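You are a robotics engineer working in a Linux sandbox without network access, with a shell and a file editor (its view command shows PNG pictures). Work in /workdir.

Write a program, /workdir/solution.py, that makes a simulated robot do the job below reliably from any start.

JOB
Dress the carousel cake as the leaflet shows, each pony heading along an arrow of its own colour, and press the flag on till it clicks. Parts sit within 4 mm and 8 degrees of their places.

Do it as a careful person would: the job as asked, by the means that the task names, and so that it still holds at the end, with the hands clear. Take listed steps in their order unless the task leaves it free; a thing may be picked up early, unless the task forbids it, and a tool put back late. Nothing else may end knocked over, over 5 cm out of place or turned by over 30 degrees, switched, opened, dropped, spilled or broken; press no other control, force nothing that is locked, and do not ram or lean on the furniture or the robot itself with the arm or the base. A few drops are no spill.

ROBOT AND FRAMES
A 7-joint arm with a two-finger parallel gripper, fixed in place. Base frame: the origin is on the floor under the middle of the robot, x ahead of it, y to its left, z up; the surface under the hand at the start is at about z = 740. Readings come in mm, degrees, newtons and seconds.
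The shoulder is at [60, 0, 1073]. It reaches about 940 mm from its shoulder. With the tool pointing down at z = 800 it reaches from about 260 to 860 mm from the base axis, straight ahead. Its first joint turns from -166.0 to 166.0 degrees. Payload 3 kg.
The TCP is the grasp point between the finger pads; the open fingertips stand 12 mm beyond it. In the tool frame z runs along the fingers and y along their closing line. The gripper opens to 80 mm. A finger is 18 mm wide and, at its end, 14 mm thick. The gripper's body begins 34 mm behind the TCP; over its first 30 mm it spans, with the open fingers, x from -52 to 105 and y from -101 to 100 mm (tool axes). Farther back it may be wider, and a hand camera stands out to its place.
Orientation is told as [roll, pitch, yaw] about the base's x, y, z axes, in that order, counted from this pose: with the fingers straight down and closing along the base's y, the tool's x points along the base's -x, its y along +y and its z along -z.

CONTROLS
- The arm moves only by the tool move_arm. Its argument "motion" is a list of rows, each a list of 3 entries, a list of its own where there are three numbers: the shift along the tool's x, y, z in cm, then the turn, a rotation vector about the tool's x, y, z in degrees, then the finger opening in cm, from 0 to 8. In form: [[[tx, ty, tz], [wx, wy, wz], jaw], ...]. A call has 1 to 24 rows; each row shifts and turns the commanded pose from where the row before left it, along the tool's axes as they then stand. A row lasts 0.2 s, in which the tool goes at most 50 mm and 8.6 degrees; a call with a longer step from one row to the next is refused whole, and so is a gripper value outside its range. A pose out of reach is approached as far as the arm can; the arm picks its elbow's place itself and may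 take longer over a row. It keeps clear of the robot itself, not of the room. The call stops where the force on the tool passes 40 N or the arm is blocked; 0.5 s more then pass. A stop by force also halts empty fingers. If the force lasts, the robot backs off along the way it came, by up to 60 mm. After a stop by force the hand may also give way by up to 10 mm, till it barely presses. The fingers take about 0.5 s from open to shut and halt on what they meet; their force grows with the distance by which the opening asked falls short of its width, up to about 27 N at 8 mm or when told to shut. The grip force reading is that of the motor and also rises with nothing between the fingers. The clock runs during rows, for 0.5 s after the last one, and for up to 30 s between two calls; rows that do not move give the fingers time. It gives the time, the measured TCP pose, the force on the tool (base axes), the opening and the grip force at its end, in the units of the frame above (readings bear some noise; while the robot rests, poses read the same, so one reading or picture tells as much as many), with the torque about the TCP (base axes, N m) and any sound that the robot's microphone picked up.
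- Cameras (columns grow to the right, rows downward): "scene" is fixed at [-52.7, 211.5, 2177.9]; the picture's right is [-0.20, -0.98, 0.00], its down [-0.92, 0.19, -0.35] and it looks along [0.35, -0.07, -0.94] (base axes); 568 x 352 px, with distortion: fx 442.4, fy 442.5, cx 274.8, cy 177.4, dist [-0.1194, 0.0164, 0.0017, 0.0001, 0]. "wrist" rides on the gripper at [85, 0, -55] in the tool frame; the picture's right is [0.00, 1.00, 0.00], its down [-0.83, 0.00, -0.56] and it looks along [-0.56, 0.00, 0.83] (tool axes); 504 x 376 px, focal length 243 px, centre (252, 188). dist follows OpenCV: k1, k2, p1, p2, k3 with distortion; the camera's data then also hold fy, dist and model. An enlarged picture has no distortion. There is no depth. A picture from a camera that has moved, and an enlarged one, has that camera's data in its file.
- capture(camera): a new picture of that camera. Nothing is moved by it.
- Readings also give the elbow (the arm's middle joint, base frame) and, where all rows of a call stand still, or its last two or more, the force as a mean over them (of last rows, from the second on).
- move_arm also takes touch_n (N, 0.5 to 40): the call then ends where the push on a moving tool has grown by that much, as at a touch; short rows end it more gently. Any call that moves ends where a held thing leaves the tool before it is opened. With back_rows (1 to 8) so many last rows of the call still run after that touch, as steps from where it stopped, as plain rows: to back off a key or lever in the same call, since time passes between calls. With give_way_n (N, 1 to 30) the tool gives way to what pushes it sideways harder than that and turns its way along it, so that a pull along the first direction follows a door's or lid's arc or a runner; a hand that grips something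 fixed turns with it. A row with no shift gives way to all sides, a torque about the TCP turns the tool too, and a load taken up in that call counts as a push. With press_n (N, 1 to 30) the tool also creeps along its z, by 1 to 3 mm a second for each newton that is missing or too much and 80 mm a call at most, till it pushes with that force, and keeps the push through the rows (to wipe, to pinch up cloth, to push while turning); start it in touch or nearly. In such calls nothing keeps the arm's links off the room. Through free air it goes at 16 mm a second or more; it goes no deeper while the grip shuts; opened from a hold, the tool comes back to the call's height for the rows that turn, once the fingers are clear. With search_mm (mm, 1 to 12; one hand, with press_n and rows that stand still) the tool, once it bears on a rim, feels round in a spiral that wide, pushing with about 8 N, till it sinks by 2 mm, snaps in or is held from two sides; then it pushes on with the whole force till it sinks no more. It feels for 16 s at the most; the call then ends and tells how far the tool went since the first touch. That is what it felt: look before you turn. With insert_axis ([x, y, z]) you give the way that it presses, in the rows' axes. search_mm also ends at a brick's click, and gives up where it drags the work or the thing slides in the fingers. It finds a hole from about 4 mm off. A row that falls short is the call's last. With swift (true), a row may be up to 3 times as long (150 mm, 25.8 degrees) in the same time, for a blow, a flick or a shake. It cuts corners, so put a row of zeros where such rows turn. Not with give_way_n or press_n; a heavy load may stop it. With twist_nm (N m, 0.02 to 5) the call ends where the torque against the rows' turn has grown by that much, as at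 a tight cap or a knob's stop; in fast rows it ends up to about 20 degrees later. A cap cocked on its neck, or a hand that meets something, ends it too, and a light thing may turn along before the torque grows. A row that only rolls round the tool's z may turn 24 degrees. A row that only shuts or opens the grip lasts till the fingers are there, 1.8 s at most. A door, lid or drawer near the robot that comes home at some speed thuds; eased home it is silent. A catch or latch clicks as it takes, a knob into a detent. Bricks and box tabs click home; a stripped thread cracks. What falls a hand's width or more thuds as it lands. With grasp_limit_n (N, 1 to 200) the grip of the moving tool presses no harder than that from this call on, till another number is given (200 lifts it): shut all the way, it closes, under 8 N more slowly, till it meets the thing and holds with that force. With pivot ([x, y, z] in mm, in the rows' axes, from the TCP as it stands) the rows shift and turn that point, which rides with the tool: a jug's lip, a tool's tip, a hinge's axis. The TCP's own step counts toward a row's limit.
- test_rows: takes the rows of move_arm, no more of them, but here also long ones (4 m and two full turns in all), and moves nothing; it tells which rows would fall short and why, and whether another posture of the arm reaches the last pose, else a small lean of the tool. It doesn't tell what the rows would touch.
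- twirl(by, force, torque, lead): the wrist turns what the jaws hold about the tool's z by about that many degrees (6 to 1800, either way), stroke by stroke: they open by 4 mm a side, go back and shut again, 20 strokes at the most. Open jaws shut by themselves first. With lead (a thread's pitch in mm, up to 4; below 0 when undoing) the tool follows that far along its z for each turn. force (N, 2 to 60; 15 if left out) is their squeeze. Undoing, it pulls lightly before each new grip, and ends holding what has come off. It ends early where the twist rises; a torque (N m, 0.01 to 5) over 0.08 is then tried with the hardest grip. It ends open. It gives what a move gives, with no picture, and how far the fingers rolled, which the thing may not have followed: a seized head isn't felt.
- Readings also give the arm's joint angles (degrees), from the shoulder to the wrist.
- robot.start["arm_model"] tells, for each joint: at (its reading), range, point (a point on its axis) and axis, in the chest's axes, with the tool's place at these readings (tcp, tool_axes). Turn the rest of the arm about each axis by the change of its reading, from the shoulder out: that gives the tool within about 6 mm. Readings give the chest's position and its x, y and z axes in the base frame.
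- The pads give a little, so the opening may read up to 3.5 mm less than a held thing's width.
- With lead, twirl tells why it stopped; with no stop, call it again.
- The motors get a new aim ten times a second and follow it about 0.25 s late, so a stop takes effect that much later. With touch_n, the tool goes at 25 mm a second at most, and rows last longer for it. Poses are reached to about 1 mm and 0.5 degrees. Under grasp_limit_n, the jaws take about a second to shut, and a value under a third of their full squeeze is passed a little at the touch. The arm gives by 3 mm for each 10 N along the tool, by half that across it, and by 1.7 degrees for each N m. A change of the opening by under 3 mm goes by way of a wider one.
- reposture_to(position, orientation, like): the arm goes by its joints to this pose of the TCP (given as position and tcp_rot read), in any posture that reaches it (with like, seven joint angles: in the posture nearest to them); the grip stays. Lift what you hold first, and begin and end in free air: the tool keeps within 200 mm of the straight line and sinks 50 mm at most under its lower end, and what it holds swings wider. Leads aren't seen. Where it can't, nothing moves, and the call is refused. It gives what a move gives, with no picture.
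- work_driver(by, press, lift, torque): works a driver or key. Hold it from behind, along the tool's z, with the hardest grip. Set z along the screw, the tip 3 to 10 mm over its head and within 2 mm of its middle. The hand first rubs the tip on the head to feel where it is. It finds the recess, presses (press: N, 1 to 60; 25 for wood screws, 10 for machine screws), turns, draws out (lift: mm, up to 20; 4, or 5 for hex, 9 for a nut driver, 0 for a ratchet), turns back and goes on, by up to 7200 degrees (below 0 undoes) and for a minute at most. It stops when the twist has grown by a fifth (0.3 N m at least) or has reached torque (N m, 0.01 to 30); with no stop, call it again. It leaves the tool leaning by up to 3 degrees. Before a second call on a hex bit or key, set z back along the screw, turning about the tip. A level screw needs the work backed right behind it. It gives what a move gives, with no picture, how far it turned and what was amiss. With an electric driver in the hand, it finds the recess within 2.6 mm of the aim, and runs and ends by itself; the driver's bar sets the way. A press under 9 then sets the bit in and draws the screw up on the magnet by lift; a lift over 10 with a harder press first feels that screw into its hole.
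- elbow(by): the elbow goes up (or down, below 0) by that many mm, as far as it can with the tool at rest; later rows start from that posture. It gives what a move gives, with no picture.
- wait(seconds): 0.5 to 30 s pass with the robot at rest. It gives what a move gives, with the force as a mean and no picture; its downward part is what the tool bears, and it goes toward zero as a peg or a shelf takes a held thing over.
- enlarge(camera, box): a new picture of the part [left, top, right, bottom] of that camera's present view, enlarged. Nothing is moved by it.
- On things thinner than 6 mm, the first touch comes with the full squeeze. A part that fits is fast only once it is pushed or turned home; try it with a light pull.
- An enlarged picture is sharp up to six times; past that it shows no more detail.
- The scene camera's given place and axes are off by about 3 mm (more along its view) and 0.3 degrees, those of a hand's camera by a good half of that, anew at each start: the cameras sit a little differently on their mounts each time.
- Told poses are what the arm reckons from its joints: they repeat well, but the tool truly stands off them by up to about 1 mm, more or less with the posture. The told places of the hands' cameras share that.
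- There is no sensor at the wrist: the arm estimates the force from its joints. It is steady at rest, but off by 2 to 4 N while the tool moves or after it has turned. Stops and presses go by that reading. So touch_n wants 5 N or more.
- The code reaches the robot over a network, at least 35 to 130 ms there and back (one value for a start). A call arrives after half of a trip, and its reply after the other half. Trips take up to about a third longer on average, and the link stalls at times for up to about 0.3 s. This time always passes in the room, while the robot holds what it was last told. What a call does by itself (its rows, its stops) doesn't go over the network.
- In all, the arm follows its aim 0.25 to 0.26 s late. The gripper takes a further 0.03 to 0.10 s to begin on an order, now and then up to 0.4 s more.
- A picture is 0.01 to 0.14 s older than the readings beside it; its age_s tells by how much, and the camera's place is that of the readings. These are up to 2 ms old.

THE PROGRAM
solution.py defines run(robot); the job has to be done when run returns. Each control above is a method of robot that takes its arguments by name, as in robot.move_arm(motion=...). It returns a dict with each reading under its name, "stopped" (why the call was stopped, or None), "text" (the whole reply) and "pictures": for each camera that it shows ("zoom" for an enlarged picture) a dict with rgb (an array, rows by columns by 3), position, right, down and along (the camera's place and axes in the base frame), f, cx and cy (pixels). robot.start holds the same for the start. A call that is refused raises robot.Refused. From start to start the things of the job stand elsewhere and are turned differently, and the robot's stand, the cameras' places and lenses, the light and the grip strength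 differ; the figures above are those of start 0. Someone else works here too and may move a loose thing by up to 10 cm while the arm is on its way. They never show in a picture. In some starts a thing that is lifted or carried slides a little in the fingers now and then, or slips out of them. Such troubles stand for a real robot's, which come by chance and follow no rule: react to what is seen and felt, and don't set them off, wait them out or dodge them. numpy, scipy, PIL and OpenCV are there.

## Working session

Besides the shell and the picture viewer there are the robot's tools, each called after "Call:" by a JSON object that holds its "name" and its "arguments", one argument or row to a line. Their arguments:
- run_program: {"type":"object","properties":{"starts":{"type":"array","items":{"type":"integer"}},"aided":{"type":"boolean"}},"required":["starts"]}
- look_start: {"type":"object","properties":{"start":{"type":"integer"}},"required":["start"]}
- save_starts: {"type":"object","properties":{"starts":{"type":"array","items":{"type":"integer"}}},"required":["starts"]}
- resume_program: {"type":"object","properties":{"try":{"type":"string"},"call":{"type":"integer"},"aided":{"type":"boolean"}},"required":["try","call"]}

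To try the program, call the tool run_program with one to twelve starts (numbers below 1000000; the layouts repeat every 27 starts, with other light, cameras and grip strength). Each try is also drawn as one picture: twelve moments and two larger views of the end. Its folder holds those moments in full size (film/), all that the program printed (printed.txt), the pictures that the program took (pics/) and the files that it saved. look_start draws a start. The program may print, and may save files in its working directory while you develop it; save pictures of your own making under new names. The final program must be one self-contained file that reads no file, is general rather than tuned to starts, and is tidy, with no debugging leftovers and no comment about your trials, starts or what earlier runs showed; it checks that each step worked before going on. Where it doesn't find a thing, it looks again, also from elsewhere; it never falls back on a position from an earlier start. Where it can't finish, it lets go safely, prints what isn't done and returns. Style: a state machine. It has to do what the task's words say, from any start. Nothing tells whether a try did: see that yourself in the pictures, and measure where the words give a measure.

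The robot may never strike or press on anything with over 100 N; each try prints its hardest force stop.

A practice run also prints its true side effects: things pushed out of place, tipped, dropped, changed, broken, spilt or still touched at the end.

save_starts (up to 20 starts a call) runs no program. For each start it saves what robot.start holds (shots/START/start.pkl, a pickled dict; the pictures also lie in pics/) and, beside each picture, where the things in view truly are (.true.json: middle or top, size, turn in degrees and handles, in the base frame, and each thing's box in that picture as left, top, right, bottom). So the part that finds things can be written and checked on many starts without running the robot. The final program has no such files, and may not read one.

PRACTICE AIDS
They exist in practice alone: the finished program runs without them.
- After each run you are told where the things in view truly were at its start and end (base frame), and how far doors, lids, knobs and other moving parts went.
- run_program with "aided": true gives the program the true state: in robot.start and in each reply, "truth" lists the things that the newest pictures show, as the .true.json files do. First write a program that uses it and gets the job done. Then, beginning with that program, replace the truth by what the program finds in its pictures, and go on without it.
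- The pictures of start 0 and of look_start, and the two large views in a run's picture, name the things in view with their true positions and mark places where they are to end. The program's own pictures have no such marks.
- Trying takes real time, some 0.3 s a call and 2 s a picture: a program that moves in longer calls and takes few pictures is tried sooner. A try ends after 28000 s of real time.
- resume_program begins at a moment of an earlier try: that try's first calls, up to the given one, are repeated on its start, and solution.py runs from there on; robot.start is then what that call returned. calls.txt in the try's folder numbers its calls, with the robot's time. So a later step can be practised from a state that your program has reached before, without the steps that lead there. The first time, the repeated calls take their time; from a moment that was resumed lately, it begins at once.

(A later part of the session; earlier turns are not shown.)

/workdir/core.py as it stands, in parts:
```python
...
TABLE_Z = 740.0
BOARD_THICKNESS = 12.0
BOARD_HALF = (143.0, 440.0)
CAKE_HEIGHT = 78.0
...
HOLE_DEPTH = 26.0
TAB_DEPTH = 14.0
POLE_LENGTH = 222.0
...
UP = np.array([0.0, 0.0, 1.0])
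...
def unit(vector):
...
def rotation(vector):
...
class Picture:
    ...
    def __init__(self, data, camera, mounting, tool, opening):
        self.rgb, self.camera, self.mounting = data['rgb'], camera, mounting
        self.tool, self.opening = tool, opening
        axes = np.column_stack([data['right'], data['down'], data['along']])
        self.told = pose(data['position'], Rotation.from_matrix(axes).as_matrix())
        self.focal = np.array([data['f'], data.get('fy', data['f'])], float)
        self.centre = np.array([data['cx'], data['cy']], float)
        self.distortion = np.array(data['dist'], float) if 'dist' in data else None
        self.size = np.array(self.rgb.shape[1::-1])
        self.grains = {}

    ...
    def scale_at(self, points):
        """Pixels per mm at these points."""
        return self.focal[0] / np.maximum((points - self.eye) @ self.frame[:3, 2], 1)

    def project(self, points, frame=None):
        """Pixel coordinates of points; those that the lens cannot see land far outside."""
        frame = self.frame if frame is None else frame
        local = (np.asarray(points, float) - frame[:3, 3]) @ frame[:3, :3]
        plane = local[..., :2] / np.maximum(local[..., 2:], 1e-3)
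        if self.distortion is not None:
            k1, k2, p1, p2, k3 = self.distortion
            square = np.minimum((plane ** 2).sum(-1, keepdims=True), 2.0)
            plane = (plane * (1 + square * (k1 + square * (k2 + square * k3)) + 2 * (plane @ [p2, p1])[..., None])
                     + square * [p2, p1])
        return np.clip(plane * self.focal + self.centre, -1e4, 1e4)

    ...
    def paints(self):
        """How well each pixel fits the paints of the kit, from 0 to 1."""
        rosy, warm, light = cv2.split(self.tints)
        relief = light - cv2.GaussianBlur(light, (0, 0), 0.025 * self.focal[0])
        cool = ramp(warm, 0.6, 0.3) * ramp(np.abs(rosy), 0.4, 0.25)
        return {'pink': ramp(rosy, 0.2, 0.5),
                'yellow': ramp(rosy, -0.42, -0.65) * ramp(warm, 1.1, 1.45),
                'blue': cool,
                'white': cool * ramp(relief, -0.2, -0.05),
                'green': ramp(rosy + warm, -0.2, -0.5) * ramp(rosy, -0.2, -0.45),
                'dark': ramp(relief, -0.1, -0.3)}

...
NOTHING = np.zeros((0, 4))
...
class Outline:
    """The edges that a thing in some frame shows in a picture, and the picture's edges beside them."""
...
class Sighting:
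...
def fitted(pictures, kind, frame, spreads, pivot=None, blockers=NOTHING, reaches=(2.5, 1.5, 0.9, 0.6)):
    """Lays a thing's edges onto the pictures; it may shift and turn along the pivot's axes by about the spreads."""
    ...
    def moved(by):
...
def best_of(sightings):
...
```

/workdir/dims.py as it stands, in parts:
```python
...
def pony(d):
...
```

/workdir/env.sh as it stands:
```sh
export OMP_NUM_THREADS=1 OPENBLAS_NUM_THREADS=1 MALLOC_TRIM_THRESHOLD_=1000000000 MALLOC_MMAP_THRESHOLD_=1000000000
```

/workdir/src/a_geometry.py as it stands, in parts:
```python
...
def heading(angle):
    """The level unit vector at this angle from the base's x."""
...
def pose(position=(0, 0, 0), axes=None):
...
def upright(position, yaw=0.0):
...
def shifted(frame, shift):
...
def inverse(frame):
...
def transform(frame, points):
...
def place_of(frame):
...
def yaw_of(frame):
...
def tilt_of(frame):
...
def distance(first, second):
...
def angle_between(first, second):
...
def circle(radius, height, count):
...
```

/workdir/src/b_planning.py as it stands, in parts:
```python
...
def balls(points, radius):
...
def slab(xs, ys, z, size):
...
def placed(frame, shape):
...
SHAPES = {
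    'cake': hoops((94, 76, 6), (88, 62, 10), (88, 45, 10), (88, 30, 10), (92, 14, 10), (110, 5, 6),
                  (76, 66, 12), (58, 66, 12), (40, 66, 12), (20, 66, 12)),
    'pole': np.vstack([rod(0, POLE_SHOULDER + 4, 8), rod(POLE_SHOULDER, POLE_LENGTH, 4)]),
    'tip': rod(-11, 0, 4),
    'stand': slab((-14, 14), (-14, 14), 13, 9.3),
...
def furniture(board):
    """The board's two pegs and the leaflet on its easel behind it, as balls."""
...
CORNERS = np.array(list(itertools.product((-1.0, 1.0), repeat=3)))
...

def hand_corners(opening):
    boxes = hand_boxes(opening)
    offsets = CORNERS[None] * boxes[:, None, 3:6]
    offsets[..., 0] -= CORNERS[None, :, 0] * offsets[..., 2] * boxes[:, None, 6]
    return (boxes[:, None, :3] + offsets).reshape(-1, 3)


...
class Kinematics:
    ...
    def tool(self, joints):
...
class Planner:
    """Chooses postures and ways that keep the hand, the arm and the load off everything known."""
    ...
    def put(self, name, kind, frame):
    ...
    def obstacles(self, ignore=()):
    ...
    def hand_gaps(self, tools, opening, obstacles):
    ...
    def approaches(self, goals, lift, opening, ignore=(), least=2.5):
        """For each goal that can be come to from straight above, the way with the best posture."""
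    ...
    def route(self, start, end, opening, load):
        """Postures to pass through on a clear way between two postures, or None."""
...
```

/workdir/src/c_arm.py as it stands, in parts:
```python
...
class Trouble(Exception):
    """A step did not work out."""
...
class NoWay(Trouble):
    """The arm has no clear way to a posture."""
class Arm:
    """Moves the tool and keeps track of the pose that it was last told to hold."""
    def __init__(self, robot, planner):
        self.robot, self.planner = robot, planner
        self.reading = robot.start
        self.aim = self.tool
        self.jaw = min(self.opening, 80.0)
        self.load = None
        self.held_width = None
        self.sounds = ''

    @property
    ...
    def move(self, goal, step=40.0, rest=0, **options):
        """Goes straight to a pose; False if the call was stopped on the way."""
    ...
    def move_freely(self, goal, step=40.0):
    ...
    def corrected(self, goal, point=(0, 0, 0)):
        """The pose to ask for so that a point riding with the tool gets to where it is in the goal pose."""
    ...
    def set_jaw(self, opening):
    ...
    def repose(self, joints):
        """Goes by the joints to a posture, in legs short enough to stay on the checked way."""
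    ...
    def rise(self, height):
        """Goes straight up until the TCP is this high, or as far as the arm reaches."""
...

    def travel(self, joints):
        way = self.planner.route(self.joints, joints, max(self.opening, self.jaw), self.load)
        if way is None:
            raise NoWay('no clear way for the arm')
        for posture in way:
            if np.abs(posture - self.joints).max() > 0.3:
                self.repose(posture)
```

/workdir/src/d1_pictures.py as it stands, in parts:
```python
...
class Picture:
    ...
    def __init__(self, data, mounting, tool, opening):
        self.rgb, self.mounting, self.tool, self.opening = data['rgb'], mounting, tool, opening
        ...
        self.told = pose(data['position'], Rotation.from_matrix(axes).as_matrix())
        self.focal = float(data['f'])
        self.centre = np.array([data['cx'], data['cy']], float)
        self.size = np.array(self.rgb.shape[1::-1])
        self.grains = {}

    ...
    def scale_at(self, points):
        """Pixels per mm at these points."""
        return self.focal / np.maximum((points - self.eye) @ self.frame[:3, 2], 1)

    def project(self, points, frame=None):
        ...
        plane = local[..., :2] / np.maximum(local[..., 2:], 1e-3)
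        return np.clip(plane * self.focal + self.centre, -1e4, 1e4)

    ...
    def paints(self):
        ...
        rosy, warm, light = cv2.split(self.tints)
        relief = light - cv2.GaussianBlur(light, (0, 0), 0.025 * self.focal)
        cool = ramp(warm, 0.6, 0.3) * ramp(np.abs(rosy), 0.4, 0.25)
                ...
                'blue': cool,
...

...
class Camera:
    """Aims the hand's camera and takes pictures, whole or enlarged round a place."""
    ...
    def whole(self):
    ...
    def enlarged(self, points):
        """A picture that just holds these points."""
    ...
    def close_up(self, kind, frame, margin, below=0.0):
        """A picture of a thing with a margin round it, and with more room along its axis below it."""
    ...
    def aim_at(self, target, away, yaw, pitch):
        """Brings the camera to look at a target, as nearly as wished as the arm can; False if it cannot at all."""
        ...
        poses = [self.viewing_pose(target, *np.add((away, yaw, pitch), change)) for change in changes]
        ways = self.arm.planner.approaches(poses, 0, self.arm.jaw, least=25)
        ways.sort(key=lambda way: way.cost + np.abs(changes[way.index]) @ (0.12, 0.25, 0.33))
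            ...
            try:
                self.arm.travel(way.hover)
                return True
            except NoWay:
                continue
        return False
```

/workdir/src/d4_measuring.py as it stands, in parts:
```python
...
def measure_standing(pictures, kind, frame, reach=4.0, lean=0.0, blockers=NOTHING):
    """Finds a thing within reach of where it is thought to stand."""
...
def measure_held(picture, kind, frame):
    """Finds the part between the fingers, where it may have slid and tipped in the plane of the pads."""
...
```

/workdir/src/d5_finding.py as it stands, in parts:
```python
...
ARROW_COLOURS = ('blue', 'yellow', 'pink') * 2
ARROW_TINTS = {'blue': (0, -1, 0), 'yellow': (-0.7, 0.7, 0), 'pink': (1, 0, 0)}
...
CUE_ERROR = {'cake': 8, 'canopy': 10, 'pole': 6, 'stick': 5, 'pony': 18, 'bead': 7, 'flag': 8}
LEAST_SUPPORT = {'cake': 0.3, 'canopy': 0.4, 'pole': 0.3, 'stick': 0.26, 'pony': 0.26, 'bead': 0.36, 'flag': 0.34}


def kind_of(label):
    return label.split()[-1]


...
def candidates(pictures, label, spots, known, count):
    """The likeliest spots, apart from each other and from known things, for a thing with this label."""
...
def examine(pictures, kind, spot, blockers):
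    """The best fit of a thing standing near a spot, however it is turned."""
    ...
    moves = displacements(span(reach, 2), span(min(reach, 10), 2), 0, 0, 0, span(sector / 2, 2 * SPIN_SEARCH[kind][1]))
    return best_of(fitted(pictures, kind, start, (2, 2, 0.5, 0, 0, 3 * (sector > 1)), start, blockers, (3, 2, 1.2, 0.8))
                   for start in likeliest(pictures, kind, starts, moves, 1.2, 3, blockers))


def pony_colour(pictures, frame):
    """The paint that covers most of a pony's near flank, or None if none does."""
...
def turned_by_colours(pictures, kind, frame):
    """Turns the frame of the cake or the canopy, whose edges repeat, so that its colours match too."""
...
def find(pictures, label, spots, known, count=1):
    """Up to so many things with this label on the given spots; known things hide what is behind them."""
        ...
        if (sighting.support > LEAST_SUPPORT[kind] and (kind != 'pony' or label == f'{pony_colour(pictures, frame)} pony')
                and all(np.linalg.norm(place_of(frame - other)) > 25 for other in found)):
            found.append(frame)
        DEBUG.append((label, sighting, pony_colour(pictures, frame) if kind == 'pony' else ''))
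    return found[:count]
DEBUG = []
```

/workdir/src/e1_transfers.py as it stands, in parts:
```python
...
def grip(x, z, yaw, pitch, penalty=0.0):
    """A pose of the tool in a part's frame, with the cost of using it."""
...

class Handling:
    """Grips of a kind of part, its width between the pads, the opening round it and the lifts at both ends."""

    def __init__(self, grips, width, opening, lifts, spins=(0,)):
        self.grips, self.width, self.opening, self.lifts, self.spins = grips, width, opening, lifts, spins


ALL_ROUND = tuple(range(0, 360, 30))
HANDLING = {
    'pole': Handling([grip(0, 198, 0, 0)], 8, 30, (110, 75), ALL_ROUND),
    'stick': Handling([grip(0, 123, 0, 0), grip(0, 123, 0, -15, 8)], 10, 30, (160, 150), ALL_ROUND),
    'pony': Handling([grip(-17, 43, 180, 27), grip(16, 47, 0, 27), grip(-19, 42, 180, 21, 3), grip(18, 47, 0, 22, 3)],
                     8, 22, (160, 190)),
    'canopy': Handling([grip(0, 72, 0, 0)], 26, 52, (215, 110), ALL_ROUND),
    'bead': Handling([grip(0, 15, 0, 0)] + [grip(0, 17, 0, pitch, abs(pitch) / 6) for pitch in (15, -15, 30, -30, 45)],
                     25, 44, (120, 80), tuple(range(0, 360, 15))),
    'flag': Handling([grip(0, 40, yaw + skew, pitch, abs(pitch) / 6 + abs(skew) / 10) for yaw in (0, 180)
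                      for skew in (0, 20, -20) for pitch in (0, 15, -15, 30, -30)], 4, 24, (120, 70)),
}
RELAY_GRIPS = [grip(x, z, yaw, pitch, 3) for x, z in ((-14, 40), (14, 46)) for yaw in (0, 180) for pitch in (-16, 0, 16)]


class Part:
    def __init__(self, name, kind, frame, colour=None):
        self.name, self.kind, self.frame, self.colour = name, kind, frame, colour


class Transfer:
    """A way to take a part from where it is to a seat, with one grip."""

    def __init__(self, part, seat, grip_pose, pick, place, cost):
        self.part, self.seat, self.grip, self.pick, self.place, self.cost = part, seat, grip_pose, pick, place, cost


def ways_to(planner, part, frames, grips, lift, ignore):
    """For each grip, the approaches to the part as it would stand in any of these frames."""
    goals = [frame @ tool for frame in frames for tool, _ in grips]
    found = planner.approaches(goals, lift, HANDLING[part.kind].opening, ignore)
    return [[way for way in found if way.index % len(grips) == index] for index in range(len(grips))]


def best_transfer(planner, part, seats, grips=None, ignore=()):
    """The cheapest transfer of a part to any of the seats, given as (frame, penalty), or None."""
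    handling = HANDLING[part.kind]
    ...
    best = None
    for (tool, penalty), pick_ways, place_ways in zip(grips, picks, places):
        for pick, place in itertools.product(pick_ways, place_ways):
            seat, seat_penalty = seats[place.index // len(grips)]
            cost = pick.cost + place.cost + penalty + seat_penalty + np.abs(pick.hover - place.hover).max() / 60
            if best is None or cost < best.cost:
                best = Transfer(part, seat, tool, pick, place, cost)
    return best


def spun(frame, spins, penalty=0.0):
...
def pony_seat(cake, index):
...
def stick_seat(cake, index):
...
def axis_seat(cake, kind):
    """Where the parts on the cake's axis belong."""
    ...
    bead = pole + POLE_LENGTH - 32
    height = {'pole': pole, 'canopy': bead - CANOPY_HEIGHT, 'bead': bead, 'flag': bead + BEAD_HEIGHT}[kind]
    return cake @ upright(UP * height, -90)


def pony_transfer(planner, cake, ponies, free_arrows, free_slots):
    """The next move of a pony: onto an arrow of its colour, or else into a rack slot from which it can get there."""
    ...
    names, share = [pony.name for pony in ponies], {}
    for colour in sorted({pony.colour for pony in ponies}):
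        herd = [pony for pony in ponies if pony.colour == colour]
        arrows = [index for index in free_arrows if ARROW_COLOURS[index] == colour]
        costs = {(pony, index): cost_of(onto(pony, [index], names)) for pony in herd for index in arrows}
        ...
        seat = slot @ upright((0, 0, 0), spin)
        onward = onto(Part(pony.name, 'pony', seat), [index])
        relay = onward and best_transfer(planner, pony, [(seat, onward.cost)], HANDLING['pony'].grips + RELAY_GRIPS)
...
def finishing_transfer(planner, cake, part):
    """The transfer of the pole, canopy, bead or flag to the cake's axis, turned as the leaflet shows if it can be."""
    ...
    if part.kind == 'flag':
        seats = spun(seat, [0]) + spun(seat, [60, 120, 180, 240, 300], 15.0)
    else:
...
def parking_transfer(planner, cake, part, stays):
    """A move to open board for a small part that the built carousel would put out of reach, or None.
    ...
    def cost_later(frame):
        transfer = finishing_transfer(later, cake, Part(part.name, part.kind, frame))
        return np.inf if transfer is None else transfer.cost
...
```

```bash
cd /workdir; . ./env.sh; cat > ed.py <<'E'
def sub(p,*pairs):
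    s=open(p).read()
    for a,b in pairs:
        assert a in s,(p,a)
        s=s.replace(a,b)
    open(p,'w').write(s)
def between(p,a,b=None):
    s=open(p).read(); i=s.index(a); return s[i:s.index(b,i)] if b else s[i:]
E
python - <<'E'
from ed import *
sub('src/d1_pictures.py',
("        self.focal = float(data['f'])\n","        self.focal = np.array([data['f'], data.get('fy', data['f'])], float)\n        self.distortion = data.get('dist')\n"),
("return self.focal /","return self.focal[0] /"),("0.025 * self.focal)","0.025 * self.focal[0])"),
("        return np.clip(plane * self.focal","""        if self.distortion is not None:
            k1, k2, p1, p2, k3 = self.distortion
            square = np.minimum((plane ** 2).sum(-1, keepdims=True), 2.0)
            plane = (plane * (1 + square * (k1 + square * (k2 + square * k3)) + 2 * (plane @ [p2, p1])[..., None])
                     + square * [p2, p1])
        return np.clip(plane * self.focal"""))
p='src/d5_finding.py'
sub(p,("""        DEBUG.append((label, sighting, pony_colour(pictures, frame) if kind == 'pony' else ''))
""",""),("DEBUG = []\n",'''

def table_spots(board, kind):
    """Where a kind of thing may stand: parts from the racks well on the board, loose ones on the table too."""
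    spots = np.array(list(itertools.product(range(-159, 250, 3), range(-470, 460, 3), [0.0])))
    overhang = (np.abs(spots[:, :2]) - BOARD_HALF).max(1)
    spots[overhang > 0, 2] = -BOARD_THICKNESS
    return transform(board, spots[overhang < (np.inf if kind in LOOSE_KINDS else -25)])
'''),
("'cake': 0.3, ","'cake': 0.45, "),
("np.linalg.norm(place_of(frame - other)) > 25","distance(frame, other) > 25"),
("def kind_of","LOOSE_KINDS = ('canopy', 'bead', 'flag')\n\n\ndef kind_of"),("'flag': 0.34}\n\n\n","'flag': 0.34}\n"),
("    return best_of(fitted(pictures, kind, start, (2, 2, 0.5, 0, 0, 3 * (sector > 1)), start, blockers, (3, 2, 1.2, 0.8))\n",
 "    spreads = (2, 2, 3 if kind == 'cake' else 0.5, 0, 0, 3 if sector > 1 else 0)\n    return best_of(fitted(pictures, kind, start, spreads, start, blockers, (3, 2, 1.2, 0.8))\n"))
p='src/e1_transfers.py'
sub(p,
(between(p,"class Handling:","RELAY_GRIPS"),'''class Handling:
    """How a kind of part is handled.

    width is its size between the pads and opening that of the fingers round it; lifts are the rises at the pick and at
    the seat, depth is how far it sinks into its seat, and slide is how far it may slip and still be held safely.
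    """

    def __init__(self, grips, spins, width, opening, lifts, depth, slide):
        self.grips, self.spins, self.width, self.opening = grips, spins, width, opening
        self.lifts, self.depth, self.slide = lifts, depth, slide


ALL_ROUND = range(0, 360, 30)
HANDLING = {
    'pole': Handling([grip(0, 198, 0, 0)], ALL_ROUND, 8, 30, (110, 75), HOLE_DEPTH, 14),
    'stick': Handling([grip(0, 115, 0, 0), grip(0, 123, 0, 0, 2), grip(0, 123, 0, -15, 8)], ALL_ROUND, 10, 30,
                      (160, 150), HOLE_DEPTH, 12),
    'pony': Handling([grip(-17, 43, 180, 27), grip(16, 47, 0, 27), grip(-19, 42, 180, 21, 3), grip(18, 47, 0, 22, 3)],
                     [0], 8, 22, (160, 190), TAB_DEPTH, 8),
    'canopy': Handling([grip(0, 72, yaw, 0) for yaw in (0, 30)], range(0, 360, 60), 26, 52, (215, 110), 60, 5),
    'bead': Handling([grip(0, 16, 0, pitch, abs(pitch) / 6) for pitch in (0, 15, -15, 30, -30, 45)], range(0, 360, 15),
                     25, 44, (120, 80), 32, 5),
    'flag': Handling([grip(0, 40, yaw + skew, pitch, abs(pitch) / 6 + abs(skew) / 10) for yaw in (0, 180)
                      for skew in (0, 20, -20) for pitch in (0, 15, -15, 30, -30)], [0], 4, 24, (120, 70), 12, 9),
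}
ROUND_KINDS = ('pole', 'stick', 'bead')
'''),
(between(p,"class Part:","def ways_to"),'''class Part:
    """A part of the kit; its frame is None while it is not known where it is."""

    def __init__(self, name, label, frame=None):
        self.name, self.label, self.kind, self.frame = name, label, kind_of(label), frame
        self.seated, self.mishaps = False, 0

    def at(self, frame):
        return Part(self.name, self.label, frame)


class Transfer:
    """A way to take a part from where it is to a seat, with one grip."""

    def __init__(self, part, pick, place, cost):
        self.part, self.pick, self.place, self.cost = part, pick, place, cost
        self.origin = part.frame
        self.seat = place.goal @ inverse(pick.goal) @ part.frame


'''),
("    for (tool, penalty), pick_ways","    for (_, penalty), pick_ways"),
("""            seat, seat_penalty = seats[place.index // len(grips)]
            cost = pick.cost + place.cost + penalty + seat_penalty + np.abs(pick.hover - place.hover).max() / 60
""","""            cost = (pick.cost + place.cost + penalty + seats[place.index // len(grips)][1]
                    + np.abs(pick.hover - place.hover).max() / 60)
"""),
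("Transfer(part, seat, tool, pick, place, cost)","Transfer(part, pick, place, cost)"),
("""    for colour in sorted({pony.colour for pony in ponies}):
        herd = [pony for pony in ponies if pony.colour == colour]
""","""    for colour in ARROW_TINTS:
        herd = [pony for pony in ponies if pony.label == f'{colour} pony']
"""),
("Part(pony.name, 'pony', seat)","pony.at(seat)"),("Part(part.name, part.kind, frame)","part.at(frame)"),
("    return cake @ upright(UP * height, -90)","    return cake @ upright(UP * height, -90)"),
("height = {'pole': pole, ","height = {'pole': pole, 'tip': pole + POLE_LENGTH, "),
("spun(seat, [0]) + spun(seat, [60, 120, 180, 240, 300], 15.0)","spun(seat, [0]) + spun(seat, [180], 8.0) + spun(seat, [60, 120, 240, 300], 15.0)"),
)
E
cat > src/e2_kit.py <<'E'


# ----------------------------------------------------------------------------------------------
# What is known of the kit, and what to move next
# ----------------------------------------------------------------------------------------------
STEPS = ('pole', 'pony', 'stick', 'canopy', 'bead', 'flag')
# Large things are looked for first, as they hide the others.
CONTENTS = ['canopy', 'pole', *['stick'] * 6, *sorted(f'{colour} pony' for colour in ARROW_COLOURS), 'bead', 'flag']
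PONY_BULK = slab((-16, 16), (0, 0), 30, 8)


class Kit:
    """The cake and the parts, kept in step with the planner's obstacles."""

    def __init__(self, planner):
        self.planner, self.cake = planner, None
        self.parts = [Part(f'{label} {index}', label) for index, label in enumerate(CONTENTS)]
        self.rack_slots, self.tidied = [], False

    def set_board(self, board):
        self.planner.board = board
        self.planner.things['furniture'] = furniture(board)

    def set_cake(self, cake):
        for part in self.parts:
            if part.seated:
                self.set_part(part, cake @ inverse(self.cake) @ part.frame)
        self.cake = cake
        self.planner.put('cake', 'cake', cake)

    def set_part(self, part, frame):
        part.frame = frame
        if frame is None:
            self.planner.things.pop(part.name, None)
        else:
            self.planner.put(part.name, part.kind, frame)

    def found(self, part, frame):
        """Notes a part that a search has turned up, with the stand or rack slot that it is in."""
        self.set_part(part, frame)
        self.tidied = False
        if part.kind == 'pole' and 'stand' not in self.planner.things:
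            self.planner.put('stand', 'stand', upright(place_of(frame), yaw_of(self.planner.board)))
        if part.kind == 'pony' and all(distance(frame, slot) > 20 for slot in self.rack_slots):
            self.rack_slots.append(frame)

    def of(self, *kinds):
        return [part for part in self.parts if part.kind in kinds]

    @property
    def lost(self):
        return [part for part in self.parts if part.frame is None]

    @property
    def step(self):
        """The kind of part whose turn it is, or None when all are seated."""
        return next((kind for kind in STEPS if not all(part.seated for part in self.of(kind))), None)

    def on_cake(self, frame):
        return np.linalg.norm(place_of(frame - self.cake)[:2]) < 95

    def blockers(self, but=None):
        """Balls for all that can hide something in a picture."""
        shapes = [placed(part.frame, PONY_BULK if part.kind == 'pony' else SHAPES[part.kind])
                  for part in self.parts if part.name in self.planner.things and part is not but]
        return np.vstack(shapes + [self.planner.things['furniture']])

    def is_free(self, seat):
        return all(distance(part.frame, seat) > 12 for part in self.of('pony', 'stick') if part.frame is not None)

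    def parking(self):
        """A transfer that gets the bead or the flag out of a place from which it could not be taken later."""
        stays = ['furniture', 'cake', 'stand'] + [part.name for part in self.of('flag')]
        waiting = [part for part in self.of('bead', 'flag') if part.frame is not None and not part.seated]
        return next(filter(None, (parking_transfer(self.planner, self.cake, part, stays) for part in waiting)), None)

    def next_transfer(self):
        """The next move of a part, or None if there is none that the arm can make."""
        if not self.tidied:
            transfer = self.parking()
            if transfer:
                return transfer
            self.tidied = True
        waiting = [part for part in self.of(self.step) if not part.seated]
        if self.step == 'pony':
            arrows = [index for index in range(6) if self.is_free(pony_seat(self.cake, index))]
            return pony_transfer(self.planner, self.cake, waiting, arrows, list(filter(self.is_free, self.rack_slots)))
        if self.step == 'stick':
            holes = filter(self.is_free, (stick_seat(self.cake, index) for index in range(6)))
            return next(filter(None, (best_transfer(self.planner, part, spun(hole, ALL_ROUND))
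                                      for hole in holes for part in waiting)), None)
        return finishing_transfer(self.planner, self.cake, waiting[0])
E
cat > src/e3_job.py <<'E'


# ----------------------------------------------------------------------------------------------
# The job, as a state machine
# ----------------------------------------------------------------------------------------------
State = enum.Enum('State', 'FIND_CAKE CALIBRATE SURVEY CHOOSE SIGHT_TIP APPROACH GRASP LIFT CARRY AIM INSERT RELEASE '
                           'VERIFY PUT_BACK RECOVER WITHDRAW END')

# Look-outs for the cake as (bearing, distance from the base), and rounds of views of the table as (x, y, yaw, pitch)
# in the board's frame.
LOOK_OUTS = ((10, 520), (55, 520), (-35, 520), (30, 420), (-10, 620), (90, 520), (-75, 520))
SURVEY_ROUNDS = (((0, 280, 0, 0), (0, 300, 25, 12), (90, 0, 0, 30), (0, -250, -25, 20), (0, -270, 0, 0)),
                 ((0, 290, -35, 8), (60, 200, 55, 15), (-60, 0, 0, 10), (0, -200, 35, 15), (0, -330, -50, 8)),
                 ((-60, 300, 0, -12), (120, 100, 70, 25), (120, -80, -70, 25), (-60, -250, 0, -12)))
LOOK_HEIGHT = 45.0
AIM_HEIGHT = 34.0
SEEN = 0.32
MOST_MISHAPS = 6


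class Job:
    """Each state is the method of the same name, and returns the state that comes next."""

    def __init__(self, robot):
        self.planner = Planner(robot.start)
        self.arm = Arm(robot, self.planner)
        self.camera = Camera(robot, self.arm)
        self.kit = Kit(self.planner)
        self.pictures, self.troubles = [], 0
        self.transfer = self.part = self.handling = None
        self.goal = self.way = self.seat = self.held = None
        self.tries, self.putting_back = 0, False

    def run(self):
        state = State.FIND_CAKE
        while state is not State.END:
            try:
                state = getattr(self, state.name.lower())()
            except Trouble as trouble:
                print(f'{state.name}, {self.part.label if self.part else "no part"}: {trouble}')
                self.troubles += 1
                if isinstance(trouble, Dropped):
                    self.kit.set_part(self.part, None)
                state = State.END if state is State.WITHDRAW else State.RECOVER
        undone = [part.label for part in self.kit.parts if not part.seated]
        print(f'Not done: {", ".join(undone)}.' if undone else 'The carousel is dressed and the flag has clicked.')

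    # Looking round

    def find_cake(self):
        self.arm.rise(1150)
        spots = np.array(list(itertools.product(range(-100, 800, 4), range(-700, 750, 4), [TABLE_Z + BOARD_THICKNESS])))
        for angle, reach in LOOK_OUTS:
            if not self.camera.aim_at(heading(angle) * reach + UP * 830, 470, angle, 34):
                continue
            for spot in candidates([self.camera.whole()], 'cake', spots, NOTHING, 3):
                picture = self.camera.enlarged(spot + circle(110, CAKE_HEIGHT, 12))
                sighting = examine([picture], 'cake', spot, NOTHING)
                if sighting.support > LEAST_SUPPORT['cake']:
                    cake = turned_by_colours([picture], 'cake', sighting.frame)
                    self.kit.set_cake(upright((*place_of(cake)[:2], spot[2]),
                                              yaw_of(cake) + (0 if cake[:2, 0] @ spot[:2] > 0 else 180)))
                    return State.CALIBRATE
        print('The cake was not found.')
        return State.WITHDRAW

    def calibrate(self):
        cake, close_ups, self.pictures = self.kit.cake, [], []
        if not self.planner.surveyed:
            self.kit.set_board(cake)
        for yaw, pitch in ((-80, 5), (0, 34), (80, 5)):
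            if self.camera.aim_at(place_of(cake) + UP * CAKE_HEIGHT, 330, yaw_of(cake) + yaw, pitch):
                close_ups.append(self.camera.enlarged(transform(cake, circle(100, CAKE_HEIGHT, 12))))
                self.pictures.append(self.camera.whole())
        cake = calibrated(close_ups, cake) if close_ups else cake
        if fitted(close_ups, 'cake', cake, np.zeros(6), reaches=()).support < LEAST_SUPPORT['cake']:
            self.kit.cake = self.kit.cake if self.planner.surveyed else None
            raise CakeGone('the cake is not where it was seen')
        self.kit.set_cake(turned_by_colours(close_ups, 'cake', cake))
        return State.SURVEY

    def survey(self):
        for views in SURVEY_ROUNDS:
            if not self.kit.lost:
                break
            for x, y, yaw, pitch in views:
                target = self.planner.board @ pose((x, y, 40))
                if self.camera.aim_at(place_of(target), 370, yaw_of(target) + yaw, pitch):
                    field = transform(target, CORNERS * (110, 135, 50) + UP * 10)
                    self.pictures += [self.camera.whole(), self.camera.enlarged(field)]
            self.pick_out_parts()
        self.pictures, self.planner.surveyed = [], True
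        if any(part.kind == self.kit.step for part in self.kit.lost):
            print(f'A {self.kit.step} was not found.')
            return State.WITHDRAW
        return State.CHOOSE

    def pick_out_parts(self):
        kit = self.kit
        if not self.planner.surveyed:
            board = fitted(self.pictures, 'board', self.planner.board, (10, 10, 0, 0, 0, 2),
                           blockers=self.planner.things['cake'], reaches=(14, 9, 5, 3, 2))
            kit.set_board(board.frame)
        for label in dict.fromkeys(part.label for part in kit.lost):
            lost = [part for part in kit.lost if part.label == label]
            known = np.vstack([kit.blockers(), self.planner.things['cake']])
            spots = table_spots(self.planner.board, kind_of(label))
            for part, frame in zip(lost, find(self.pictures, label, spots, known, len(lost))):
                kit.found(part, frame)

    def choose(self):
        self.part = None
        if self.kit.step is None:
            return State.WITHDRAW
        if any(part.kind == self.kit.step for part in self.kit.lost):
            return State.SURVEY
        self.transfer = self.kit.next_transfer()
        if self.transfer is None:
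            print(f'The arm has no way to take the {self.kit.step} to its place.')
            return State.WITHDRAW
        self.part, self.handling = self.transfer.part, HANDLING[self.transfer.part.kind]
        self.way, self.seat, self.putting_back = self.transfer.place, self.transfer.seat, False
        self.arm.set_jaw(self.handling.opening)
        return State.SIGHT_TIP if self.part.kind in LOOSE_KINDS and self.kit.on_cake(self.seat) else State.APPROACH

    def sight_tip(self):
        """Measures the top of the pole from the posture in which the next part will be threaded onto it."""
        tip = axis_seat(self.kit.cake, 'tip')
        self.arm.travel(self.way.hover)
        for height in (self.handling.depth + 12, self.handling.lifts[1]):
            self.arm.move_freely(shifted(self.way.goal, UP * height))
            sighting = measure_standing([self.camera.close_up('tip', tip, 16)], 'tip', tip, 9)
            if sighting.support > 0.5:
                self.seat = upright((*place_of(sighting.frame)[:2], self.seat[2, 3]), yaw_of(self.seat))
                self.arm.move_freely(self.way.top)
                return State.APPROACH
        raise CakeGone('the top of the pole is not over the cake')

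    # Taking a part

    def approach(self):
        part, pick = self.part, self.transfer.pick
        self.arm.travel(pick.hover)
        if part.kind in ('pole', *LOOSE_KINDS) and not self.loose_parts_in_place():
            return State.SURVEY
        for height in (LOOK_HEIGHT, 2 * LOOK_HEIGHT):
            self.arm.move_freely(shifted(pick.goal, UP * height))
            sighting = self.look_at(part, part.frame, 5)
            if sighting.support > SEEN:
                break
        else:
            self.kit.set_part(part, None)
            raise Trouble('the part is not where it was seen')
        follows = sighting.frame @ inverse(part.frame)
        self.goal = follows @ pick.goal if part.kind in ('pony', 'flag') else shifted(
            pick.goal, place_of(sighting.frame - part.frame))
        self.kit.set_part(part, sighting.frame)
        if self.planner.hand_gaps(self.goal[None], self.arm.jaw, self.planner.obstacles([part.name]))[0] < 0.5:
            raise Trouble('there is no room for the fingers')
        return State.GRASP

    def look_at(self, part, frame, reach):
        picture = self.camera.close_up(part.kind, frame, reach + 8)
        return measure_standing([picture], part.kind, frame, reach, 0, self.kit.blockers(but=part))

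    def loose_parts_in_place(self):
        """Checks the loose parts in view, and forgets the places of those that have been moved."""
        picture, in_place = self.camera.whole(), True
        for part in self.kit.of(*LOOSE_KINDS):
            blockers = np.vstack([self.kit.blockers(but=part), self.planner.things['cake']])
            if part.frame is None or part.seated or Outline(picture, part.kind, part.frame, blockers).share < 0.7:
                continue
            if (measure_standing([picture], part.kind, part.frame, 5, 0, blockers).support < SEEN
                    and self.look_at(part, part.frame, 5).support < SEEN):
                print(f'The {part.label} has been moved.')
                self.kit.set_part(part, None)
                in_place = False
        return in_place

    def grasp(self):
        arm, part = self.arm, self.part
        for height, step in ((14, 20), (0, 5)):
            if not arm.move(arm.corrected(shifted(self.goal, UP * height)), step, touch_n=10):
                self.planner.things[f'bump {self.troubles}'] = placed(arm.tool, finger_tips(arm.jaw))
                raise Trouble('the fingers met something')
        arm.set_jaw(0)
        if not -4.0 < arm.opening - self.handling.width < 2.0 or arm.opening < 1.5:
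            arm.release(self.handling.opening)
            raise Trouble('the fingers did not close on the part')
        arm.held_width = arm.opening
        self.hold(centred_in_fingers(part.kind, inverse(arm.tool) @ part.frame))
        self.planner.things.pop(part.name)
        return State.LIFT

    def hold(self, held):
        self.held, self.arm.load = held, placed(held, SHAPES[self.part.kind])

    def look_in_hand(self):
        """The frame of the held part in the tool's frame as the camera sees it, or None; a slide is remembered."""
        kind, frame = self.part.kind, self.arm.tool @ self.held
        sighting = measure_held(self.camera.close_up(kind, frame, 10, 2.2 * self.handling.slide), kind, frame)
        if sighting.support < SEEN:
            return None
        seen = inverse(self.arm.tool) @ sighting.frame
        if distance(seen, self.held) > 3 or tilt_of(inverse(seen) @ self.held) > 2.5:
            self.hold(seen)
        return seen

    def lift(self):
        grasped = self.held
        self.arm.move_freely(shifted(self.arm.aim, UP * 30), 10)
        self.arm.move_freely(self.transfer.pick.top)
        if self.look_in_hand() is None:
            self.arm.move_freely(shifted(self.arm.aim, UP * 25))
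            if self.look_in_hand() is None:
                raise Trouble('the part is not seen between the fingers')
        if abs(place_of(inverse(grasped) @ self.held)[2]) > self.handling.slide:
            raise Trouble('the part has slid too far to be carried')
        return State.CARRY

    # Setting it down

    def carry(self):
        self.arm.travel(self.way.hover)
        self.tries = 0
        return State.AIM

    def put_back(self):
        self.way, self.seat, self.putting_back = self.transfer.pick, self.part.frame, True
        return State.CARRY

    def pose_to_seat(self, held):
        """The tool's pose that sets a part, held in this way, onto the seat."""
        planned, seat = self.way.goal, self.seat
        if self.part.kind in ROUND_KINDS:
            seat = seat @ upright((0, 0, 0), yaw_of(inverse(seat) @ planned @ held))
        goal = seat @ inverse(held)
        if angle_between(goal, planned) > 2 and not self.planner.approaches(
                [goal], self.handling.depth + AIM_HEIGHT, self.handling.opening, self.kit.speared(self.part), 0.5):
            goal = shifted(planned, place_of(seat - planned @ held))
        return goal

    def aim(self):
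        """Holds the part over its seat and measures both with the same camera."""
        arm, kit = self.arm, self.kit
        above = UP * (self.handling.depth + AIM_HEIGHT)
        arm.move_freely(shifted(self.pose_to_seat(self.held), above))
        seen = self.look_in_hand()
        seen = self.held if seen is None else seen
        if kit.on_cake(self.seat) and self.part.kind not in LOOSE_KINDS:
            picture = self.camera.enlarged(transform(kit.cake, circle(95, CAKE_HEIGHT, 12)))
            blockers = np.vstack([kit.blockers(), transform_balls(arm.tool, arm.load)])
            sighting = fitted([picture], 'cake', kit.cake, (2, 2, 0, 0, 0, 0.3), None, blockers)
            if sighting.support < SEEN:
                raise CakeGone('the cake is not where it was seen')
            self.seat = sighting.frame @ inverse(kit.cake) @ self.transfer.seat
        self.goal, self.foot = self.pose_to_seat(seen), place_of(seen)
        return State.INSERT

    def insert(self):
        arm, depth = self.arm, self.handling.depth
        clicks = self.part.kind == 'flag' and self.kit.on_cake(self.seat)
        self.tries += 1
        arm.sounds = ''

        def lower(height, step, force):
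            return arm.move(arm.corrected(shifted(self.goal, UP * height), self.foot), step, touch_n=force)

        def short():
            return arm.tool[2, 3] - self.goal[2, 3]

        if lower(depth + 12, 10, 10) and lower(depth + 3, 5, 10):
            lower(-3 if clicks else 0.3, 3, 12)
        if self.tries > 1 and depth - 6 < short() < depth + 3:
            arm.feel_for_hole()
        if clicks and short() < 6 and 'snap' not in arm.sounds:
            arm.move(shifted(arm.aim, UP * -7), 2, touch_n=22)
        if 'snap' in arm.sounds if clicks else short() < 2.5:
            return State.RELEASE
        if self.tries < 4:
            print(f'The {self.part.label} stopped {short():.0f} mm short of its seat.')
            arm.rise(self.goal[2, 3] + depth + AIM_HEIGHT)
            return State.AIM
        if self.putting_back:
            return State.RELEASE
        raise Trouble('the part does not go into its seat')

    def release(self):
        self.arm.release(self.handling.opening)
        self.kit.set_part(self.part, upright(place_of(self.seat), yaw_of(self.goal @ self.held)))
        self.arm.move_freely(shifted(self.arm.aim, UP * LOOK_HEIGHT), 15)
        return State.VERIFY

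    def verify(self):
        part = self.part
        stands = self.look_at(part, part.frame, 3).support > SEEN
        self.arm.move_freely(self.way.top)
        if not stands and self.look_at(part, part.frame, 3).support < SEEN:
            self.kit.set_part(part, None)
            raise Trouble('the part does not stand where it was set down')
        part.seated = self.kit.on_cake(part.frame)
        if part.kind == 'pole':
            self.kit.tidied = False
        return State.CHOOSE

    # Getting out of trouble

    def recover(self):
        if self.part:
            self.part.mishaps += 1
        if self.arm.holding and not self.putting_back:
            self.arm.rise(max(self.way.top[2, 3], self.transfer.pick.top[2, 3]))
            return State.PUT_BACK
        return State.CHOOSE

    def withdraw(self):
        return State.END


def run(robot):
    Job(robot).run()
E
```

```text
(no output)
```

```bash
cd /workdir; . ./env.sh; python - <<'E'
from ed import *
sub('src/b_planning.py',
("""    @property
    def hover(self):""","""    @property
    def ceiling(self):
        return self.tools[-1, 2, 3]

    @property
    def hover(self):"""),
("def hand_corners(",'''def finger_tips(opening):
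    return balls(np.array([(0, side * (opening / 2 + 7), 15) for side in (-1, 1)]), 4)


def hand_corners('''))
sub('src/c_arm.py',
("        self.sounds = ''\n","        self.column = None\n        self.sounds = ''\n"),
(between('src/c_arm.py',"    def travel"),'''    def leave_column(self):
        if self.column:
            self.rise(self.column.ceiling)
        self.column = None

    def travel(self, approach):
        """Goes to the top of an approach, from where it can move straight down and up."""
        self.leave_column()
        way = self.planner.route(self.joints, approach.hover, max(self.opening, self.jaw), self.load)
        if way is None:
            raise NoWay('no clear way for the arm')
        for posture in way:
            if np.abs(posture - self.joints).max() > 0.3:
                self.repose(posture)
        self.column = approach
'''))
sub('src/d1_pictures.py',("approaches(poses, 0, self.arm.jaw, least=25)","approaches(poses, 0, 80, least=25)"),
("""                self.arm.travel(way.hover)
                return True
            except NoWay:
                continue
""","""                self.arm.travel(way)
            except NoWay:
                continue
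            if self.arm.jaw < 80:
                self.arm.set_jaw(80)
            return True
"""))
sub('src/d4_measuring.py',("def calibrate(","def calibrated("))
sub('src/e1_transfers.py',
("    def __init__(self, part, pick, place, cost):\n        self.part, self.pick, self.place, self.cost = part, pick, place, cost\n        self.origin = part.frame\n",
 "    def __init__(self, part, pick, place, cost, ignore):\n        self.part, self.pick, self.place, self.cost, self.ignore = part, pick, place, cost, ignore\n"),
("Transfer(part, pick, place, cost)","Transfer(part, pick, place, cost, ignore)"),
("class Part:",'''def centred_in_fingers(kind, held):
    """How a part, given in the tool's frame, lies once the pads have closed on it."""
    if kind == 'pony':
        turn = np.cross(held[:3, 1], (0, np.sign(held[1, 1]), 0))
    else:
        turn = np.cross(held[:3, 2], unit(held[:3, 2] * (1, 0, 1)))
    result = pose(axes=rotation(np.degrees(turn))) @ held
    result[1, 3] = 0
    return result


class Part:'''))
sub('src/e2_kit.py',("Part(f'{label} {index}', label) for index, label in enumerate(CONTENTS)]","Part(label if CONTENTS.count(label) == 1 else f'{label} {index}', label)\n                      for index, label in enumerate(CONTENTS)]"),
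("        stays = ['furniture', 'cake', 'stand'] + [part.name for part in self.of('flag')]\n","        stays = ['furniture', 'cake', 'stand', 'flag']\n"))
p='src/e3_job.py'
sub(p,
(between(p,"State = enum","# Look-outs"),"""State = enum.Enum('State', 'START FIND_CAKE CALIBRATE SURVEY CHOOSE SIGHT_TIP APPROACH GRASP LIFT CARRY AIM INSERT '
                           'RELEASE VERIFY PUT_BACK RECOVER WITHDRAW END')

"""),
("MOST_MISHAPS = 6\n","MOST_MISHAPS, MOST_TROUBLES = 6, 25\n"),
("        self.pictures, self.troubles = [], 0\n","        self.cake_known, self.pictures, self.troubles = False, [], 0\n"),
("self.goal = self.way = self.seat = self.held = None","self.goal = self.way = self.seat = self.held = self.foot = None"),
("state = State.FIND_CAKE\n        while","state = State.START\n        while"),
("except Trouble as trouble:","except (Trouble, self.arm.robot.Refused) as trouble:"),
("""                state = State.END if state is State.WITHDRAW else State.RECOVER
""","""                if self.troubles > MOST_TROUBLES:
                    state = State.END if state is State.WITHDRAW else State.WITHDRAW
                else:
                    state = State.RECOVER
"""),
("""    def find_cake(self):
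        self.arm.rise(1150)
""","""    def start(self):
        self.arm.rise(1150)
        return State.FIND_CAKE

    def find_cake(self):
"""),
("""            self.kit.cake = self.kit.cake if self.planner.surveyed else None
            raise CakeGone('the cake is not where it was seen')
        self.kit.set_cake(turned_by_colours(close_ups, 'cake', cake))
""","""            raise Trouble('the cake is not where it was seen')
        self.kit.set_cake(cake)
        self.cake_known = True
"""),
("""            return State.WITHDRAW
        if any(part.kind == self.kit.step for part in self.kit.lost):
            return State.SURVEY
""","""            return State.WITHDRAW
        if not self.cake_known:
            return State.FIND_CAKE
        if any(part.kind == self.kit.step for part in self.kit.lost):
            return State.SURVEY
"""),
("""        self.transfer = self.kit.next_transfer()
""","""        self.transfer = self.kit.next_transfer()
        if self.transfer is None and self.planner.things.pop('bumps', None) is not None:
            return State.CHOOSE
"""),
("        self.arm.travel(self.way.hover)\n        for height in (self.handling.depth + 12","        self.arm.travel(self.way)\n        for height in (self.handling.depth + 12"),
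("""                self.arm.move_freely(self.way.top)
                return State.APPROACH
        raise CakeGone(""","""                return State.APPROACH
        self.cake_known = False
        raise Trouble("""),
("self.arm.travel(pick.hover)","self.arm.travel(pick)"),
("                self.planner.things[f'bump {self.troubles}'] = placed(arm.tool, finger_tips(arm.jaw))\n",
 "                bumps = self.planner.things.get('bumps', NOTHING)\n                self.planner.things['bumps'] = np.vstack([bumps, placed(arm.tool, finger_tips(arm.jaw))])\n"),
("        self.arm.move_freely(self.transfer.pick.top)\n","        self.arm.rise(self.transfer.pick.ceiling)\n"),
("self.arm.travel(self.way.hover)","self.arm.travel(self.way)"),
("self.kit.speared(self.part)","self.transfer.ignore"),
("transform_balls(arm.tool, arm.load)","placed(arm.tool, arm.load)"),
("                raise CakeGone('the cake","                self.cake_known = False\n                raise Trouble('the cake"),
(between(p,"    def insert(self):","    def release(self):"),'''    def lower(self, height, step, force, offset=0.0):
        """Moves gently to a height over the seat, and tells how high over it the part has stopped."""
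        arm = self.arm
        arm.move(arm.corrected(shifted(self.goal, UP * height + offset), self.foot), step, touch_n=force)
        return arm.tool[2, 3] - self.goal[2, 3]

    def insert(self):
        arm, depth = self.arm, self.handling.depth
        clicks = self.part.kind == 'flag' and self.kit.on_cake(self.seat)
        bottom = -3 if clicks else 0.3
        self.tries, arm.sounds = self.tries + 1, ''
        short = self.lower(depth + 12, 10, 10)
        for offset in PROBES[:1 if self.tries == 1 else None]:
            if short < depth + 15:
                self.lower(depth + 3, 5, 10, offset)
                short = self.lower(bottom, 3, 12, offset)
            if short < depth - 5:
                if 'snap' not in arm.sounds if clicks else short > SEATED_WITHIN:
                    short = self.lower(2 * bottom, 2, 20, offset)
                break
            arm.rise(self.goal[2, 3] + depth + 3)
        if 'snap' in arm.sounds if clicks else short < (SEATED_WITHIN if self.tries < 3 else depth / 2):
            return State.RELEASE
        if self.tries < 3:
            print(f'The {self.part.label} stopped {short:.0f} mm short of its seat.')
            arm.rise(self.goal[2, 3] + depth + AIM_HEIGHT)
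            return State.AIM
        raise Trouble('the part does not go into its seat')

'''),
("SEEN = 0.32\n","PROBES = np.vstack([np.zeros(3), circle(2.3, 0, 6)])\nSEATED_WITHIN = 2.5\nSEEN = 0.32\n"),
("        self.arm.move_freely(self.way.top)\n        if not stands","        self.arm.leave_column()\n        if not stands"),
(between(p,"    def recover(self):","def run(robot)"),'''    def recover(self):
        self.arm.leave_column()
        if self.part:
            self.part.mishaps += 1
        if self.arm.holding and not self.putting_back:
            return State.PUT_BACK
        if self.arm.holding:
            self.let_go()
        return State.WITHDRAW if self.part and self.part.mishaps > MOST_MISHAPS else State.CHOOSE

    def let_go(self):
        """Lowers the held part onto whatever is under it and opens the fingers."""
        arm = self.arm
        height = arm.aim[2, 3]
        arm.move(shifted(arm.aim, UP * (TABLE_Z - (arm.tool @ self.held)[2, 3])), 5, touch_n=7)
        arm.release(self.handling.opening)
        self.kit.set_part(self.part, None)
        arm.rise(height)

    def withdraw(self):
        self.part = self.part if self.arm.holding else None
        if self.arm.holding:
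            self.let_go()
        self.arm.leave_column()
        if self.kit.cake is not None:
            self.camera.aim_at(place_of(self.kit.cake) + UP * 150, 480, yaw_of(self.kit.cake), 0)
        return State.END


'''))
E
cat > dev_tail.py <<'E'


import pickle, time, traceback, sys, builtins
OUT = open('out.txt', 'w'); SHORT = []
def note(*a): builtins.print(*a, file=OUT, flush=True)
def print(*a): note('>>>', *a); SHORT.append(' '.join(map(str, a))[:90])
class Logged:
    def __init__(self, robot):
        self._r, self.start, self.Refused = robot, robot.start, robot.Refused
        self.n, self.tag, self.log, self.extra = 0, 'start', [], {}
        self._keep('start', {}, robot.start)
    def _keep(self, name, kw, r):
        self.log.append(dict(n=self.n, tag=self.tag, call=name, kw=kw, extra=dict(self.extra), reply={k: v for k, v in r.items() if k not in ('pictures', 'text')}, notes=self.notes(r), cam=list(r.get('pictures') or {})))
    def notes(self, r):
        skip = ('t', 'position', 'tcp_rot', 'wrist_force', 'ft_torque', 'opening', 'finger_force', 'joint angles', 'elbow', 'chest position', 'chest axes', 'mean force')
        return [l[:110] for l in r['text'].split('\n') if l.split(':')[0] not in skip and not l.startswith('joints allow')]
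    def __getattr__(self, name):
        def call(**kw):
            self.n += 1
            try: r = getattr(self._r, name)(**kw)
            except self.Refused as e: print('REFUSED', self.n, name, str(e)[:50]); note(kw); raise
            self._keep(name, kw, r); self.last = r
            if name in ('capture', 'enlarge'): note(f'  [{self.n}] pic')
            elif 'position' in r and (r.get('stopped') or self.notes(r) or 'INSERT' in self.tag):
                note(f"  [{self.n}] {name[:4]} t{r['t']} {r['position']} {r['tcp_rot']} F{r['wrist_force']} op{r['opening']} {self.notes(r) or ''}")
            return r
        return call
def _spy(name):
    f = globals()[name]
    def g(*a, **k):
        s = f(*a, **k); d = inverse(a[2]) @ s.frame
        note(f'     {name} {a[1]} support {s.support:.2f} moved {np.round(place_of(s.frame - a[2]), 1)} tilt {tilt_of(d):.1f} yaw {yaw_of(d):.1f}'); return s
    globals()[name] = g
_spy('measure_held'); _spy('measure_standing')
def _state(name):
    f = getattr(Job, name)
    def g(self):
        r = self.arm.robot; t0 = time.time(); p = self.part
        r.tag = f"{p.name if p else ''}:{name.upper()}"
        r.extra = dict(part=p and p.name, kind=p and p.kind, frame=p and p.frame, held=self.held, seat=self.seat, cake=self.kit.cake, mounting=self.camera.mounting.copy())
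        note(f'{r.tag} n{r.n} t{self.arm.reading["t"]}')
        nxt = f(self); HOOK(self, name)
        if name == 'choose' and self.part:
            t = self.transfer; note(f'== {self.part.name} cost {t.cost:.1f}', np.round(place_of(self.part.frame)), '->', np.round(place_of(t.seat)), 'tilt', round(180 - tilt_of(t.pick.goal)), f'{time.time() - t0:.0f}s')
            if not self.kit.on_cake(t.seat): SHORT.append('park ' + self.part.name)
        if name == 'calibrate': note('   mounting', np.round(place_of(self.camera.mounting), 1), 'cake', np.round(place_of(self.kit.cake), 1), round(yaw_of(self.kit.cake), 1))
        if name == 'aim': note('   seat moved', np.round(place_of(self.seat - self.transfer.seat), 1), 'goal moved', np.round(place_of(self.goal - self.way.goal), 1), round(angle_between(self.goal, self.way.goal), 1))
        if name == 'survey':
            state = dict(cake=self.kit.cake, board=self.planner.board, parts={q.name: q.frame for q in self.kit.parts}, joints=self.arm.joints)
            if not os.path.exists('survey.pkl'): pickle.dump(state, open('survey.pkl', 'wb'))
            note('   lost', [q.name for q in self.kit.lost], f'{time.time() - t0:.0f}s')
            if self.kit.lost: SHORT.append('lost ' + str([q.name for q in self.kit.lost]))
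            if STOP_AFTER_SURVEY: return State.END
        return nxt
    setattr(Job, name, g)
import os
for _s in State:
    if _s is not State.END: _state(_s.name.lower())
STOP_AFTER_SURVEY = False
def HOOK(job, name): pass
def run(robot):
    r = Logged(robot); t0 = time.time()
    try: Job(r).run()
    except Exception: print(traceback.format_exc()[-90:]); note(traceback.format_exc())
    pickle.dump(r.log, open('log.pkl', 'wb'))
    builtins.print(' | '.join(SHORT)[-700:], f'[{time.time() - t0:.0f}s]')
E
cat > build.sh <<'E'
cat src/[a-e]*.py > core.py
cat core.py dev_tail.py $1 > solution.py
E
sh build.sh; python -c "import core"; python -m pyflakes core.py 2>/dev/null; awk 'length>120{print FILENAME": "FNR}' src/*.py
```

```text
src/d2_models.py: 142
src/d4_measuring.py: 7
src/d4_measuring.py: 28
src/d4_measuring.py: 52
src/d4_measuring.py: 57
src/d5_finding.py: 51
src/d5_finding.py: 138
src/e1_transfers.py: 37
src/e1_transfers.py: 115
src/e1_transfers.py: 177
```

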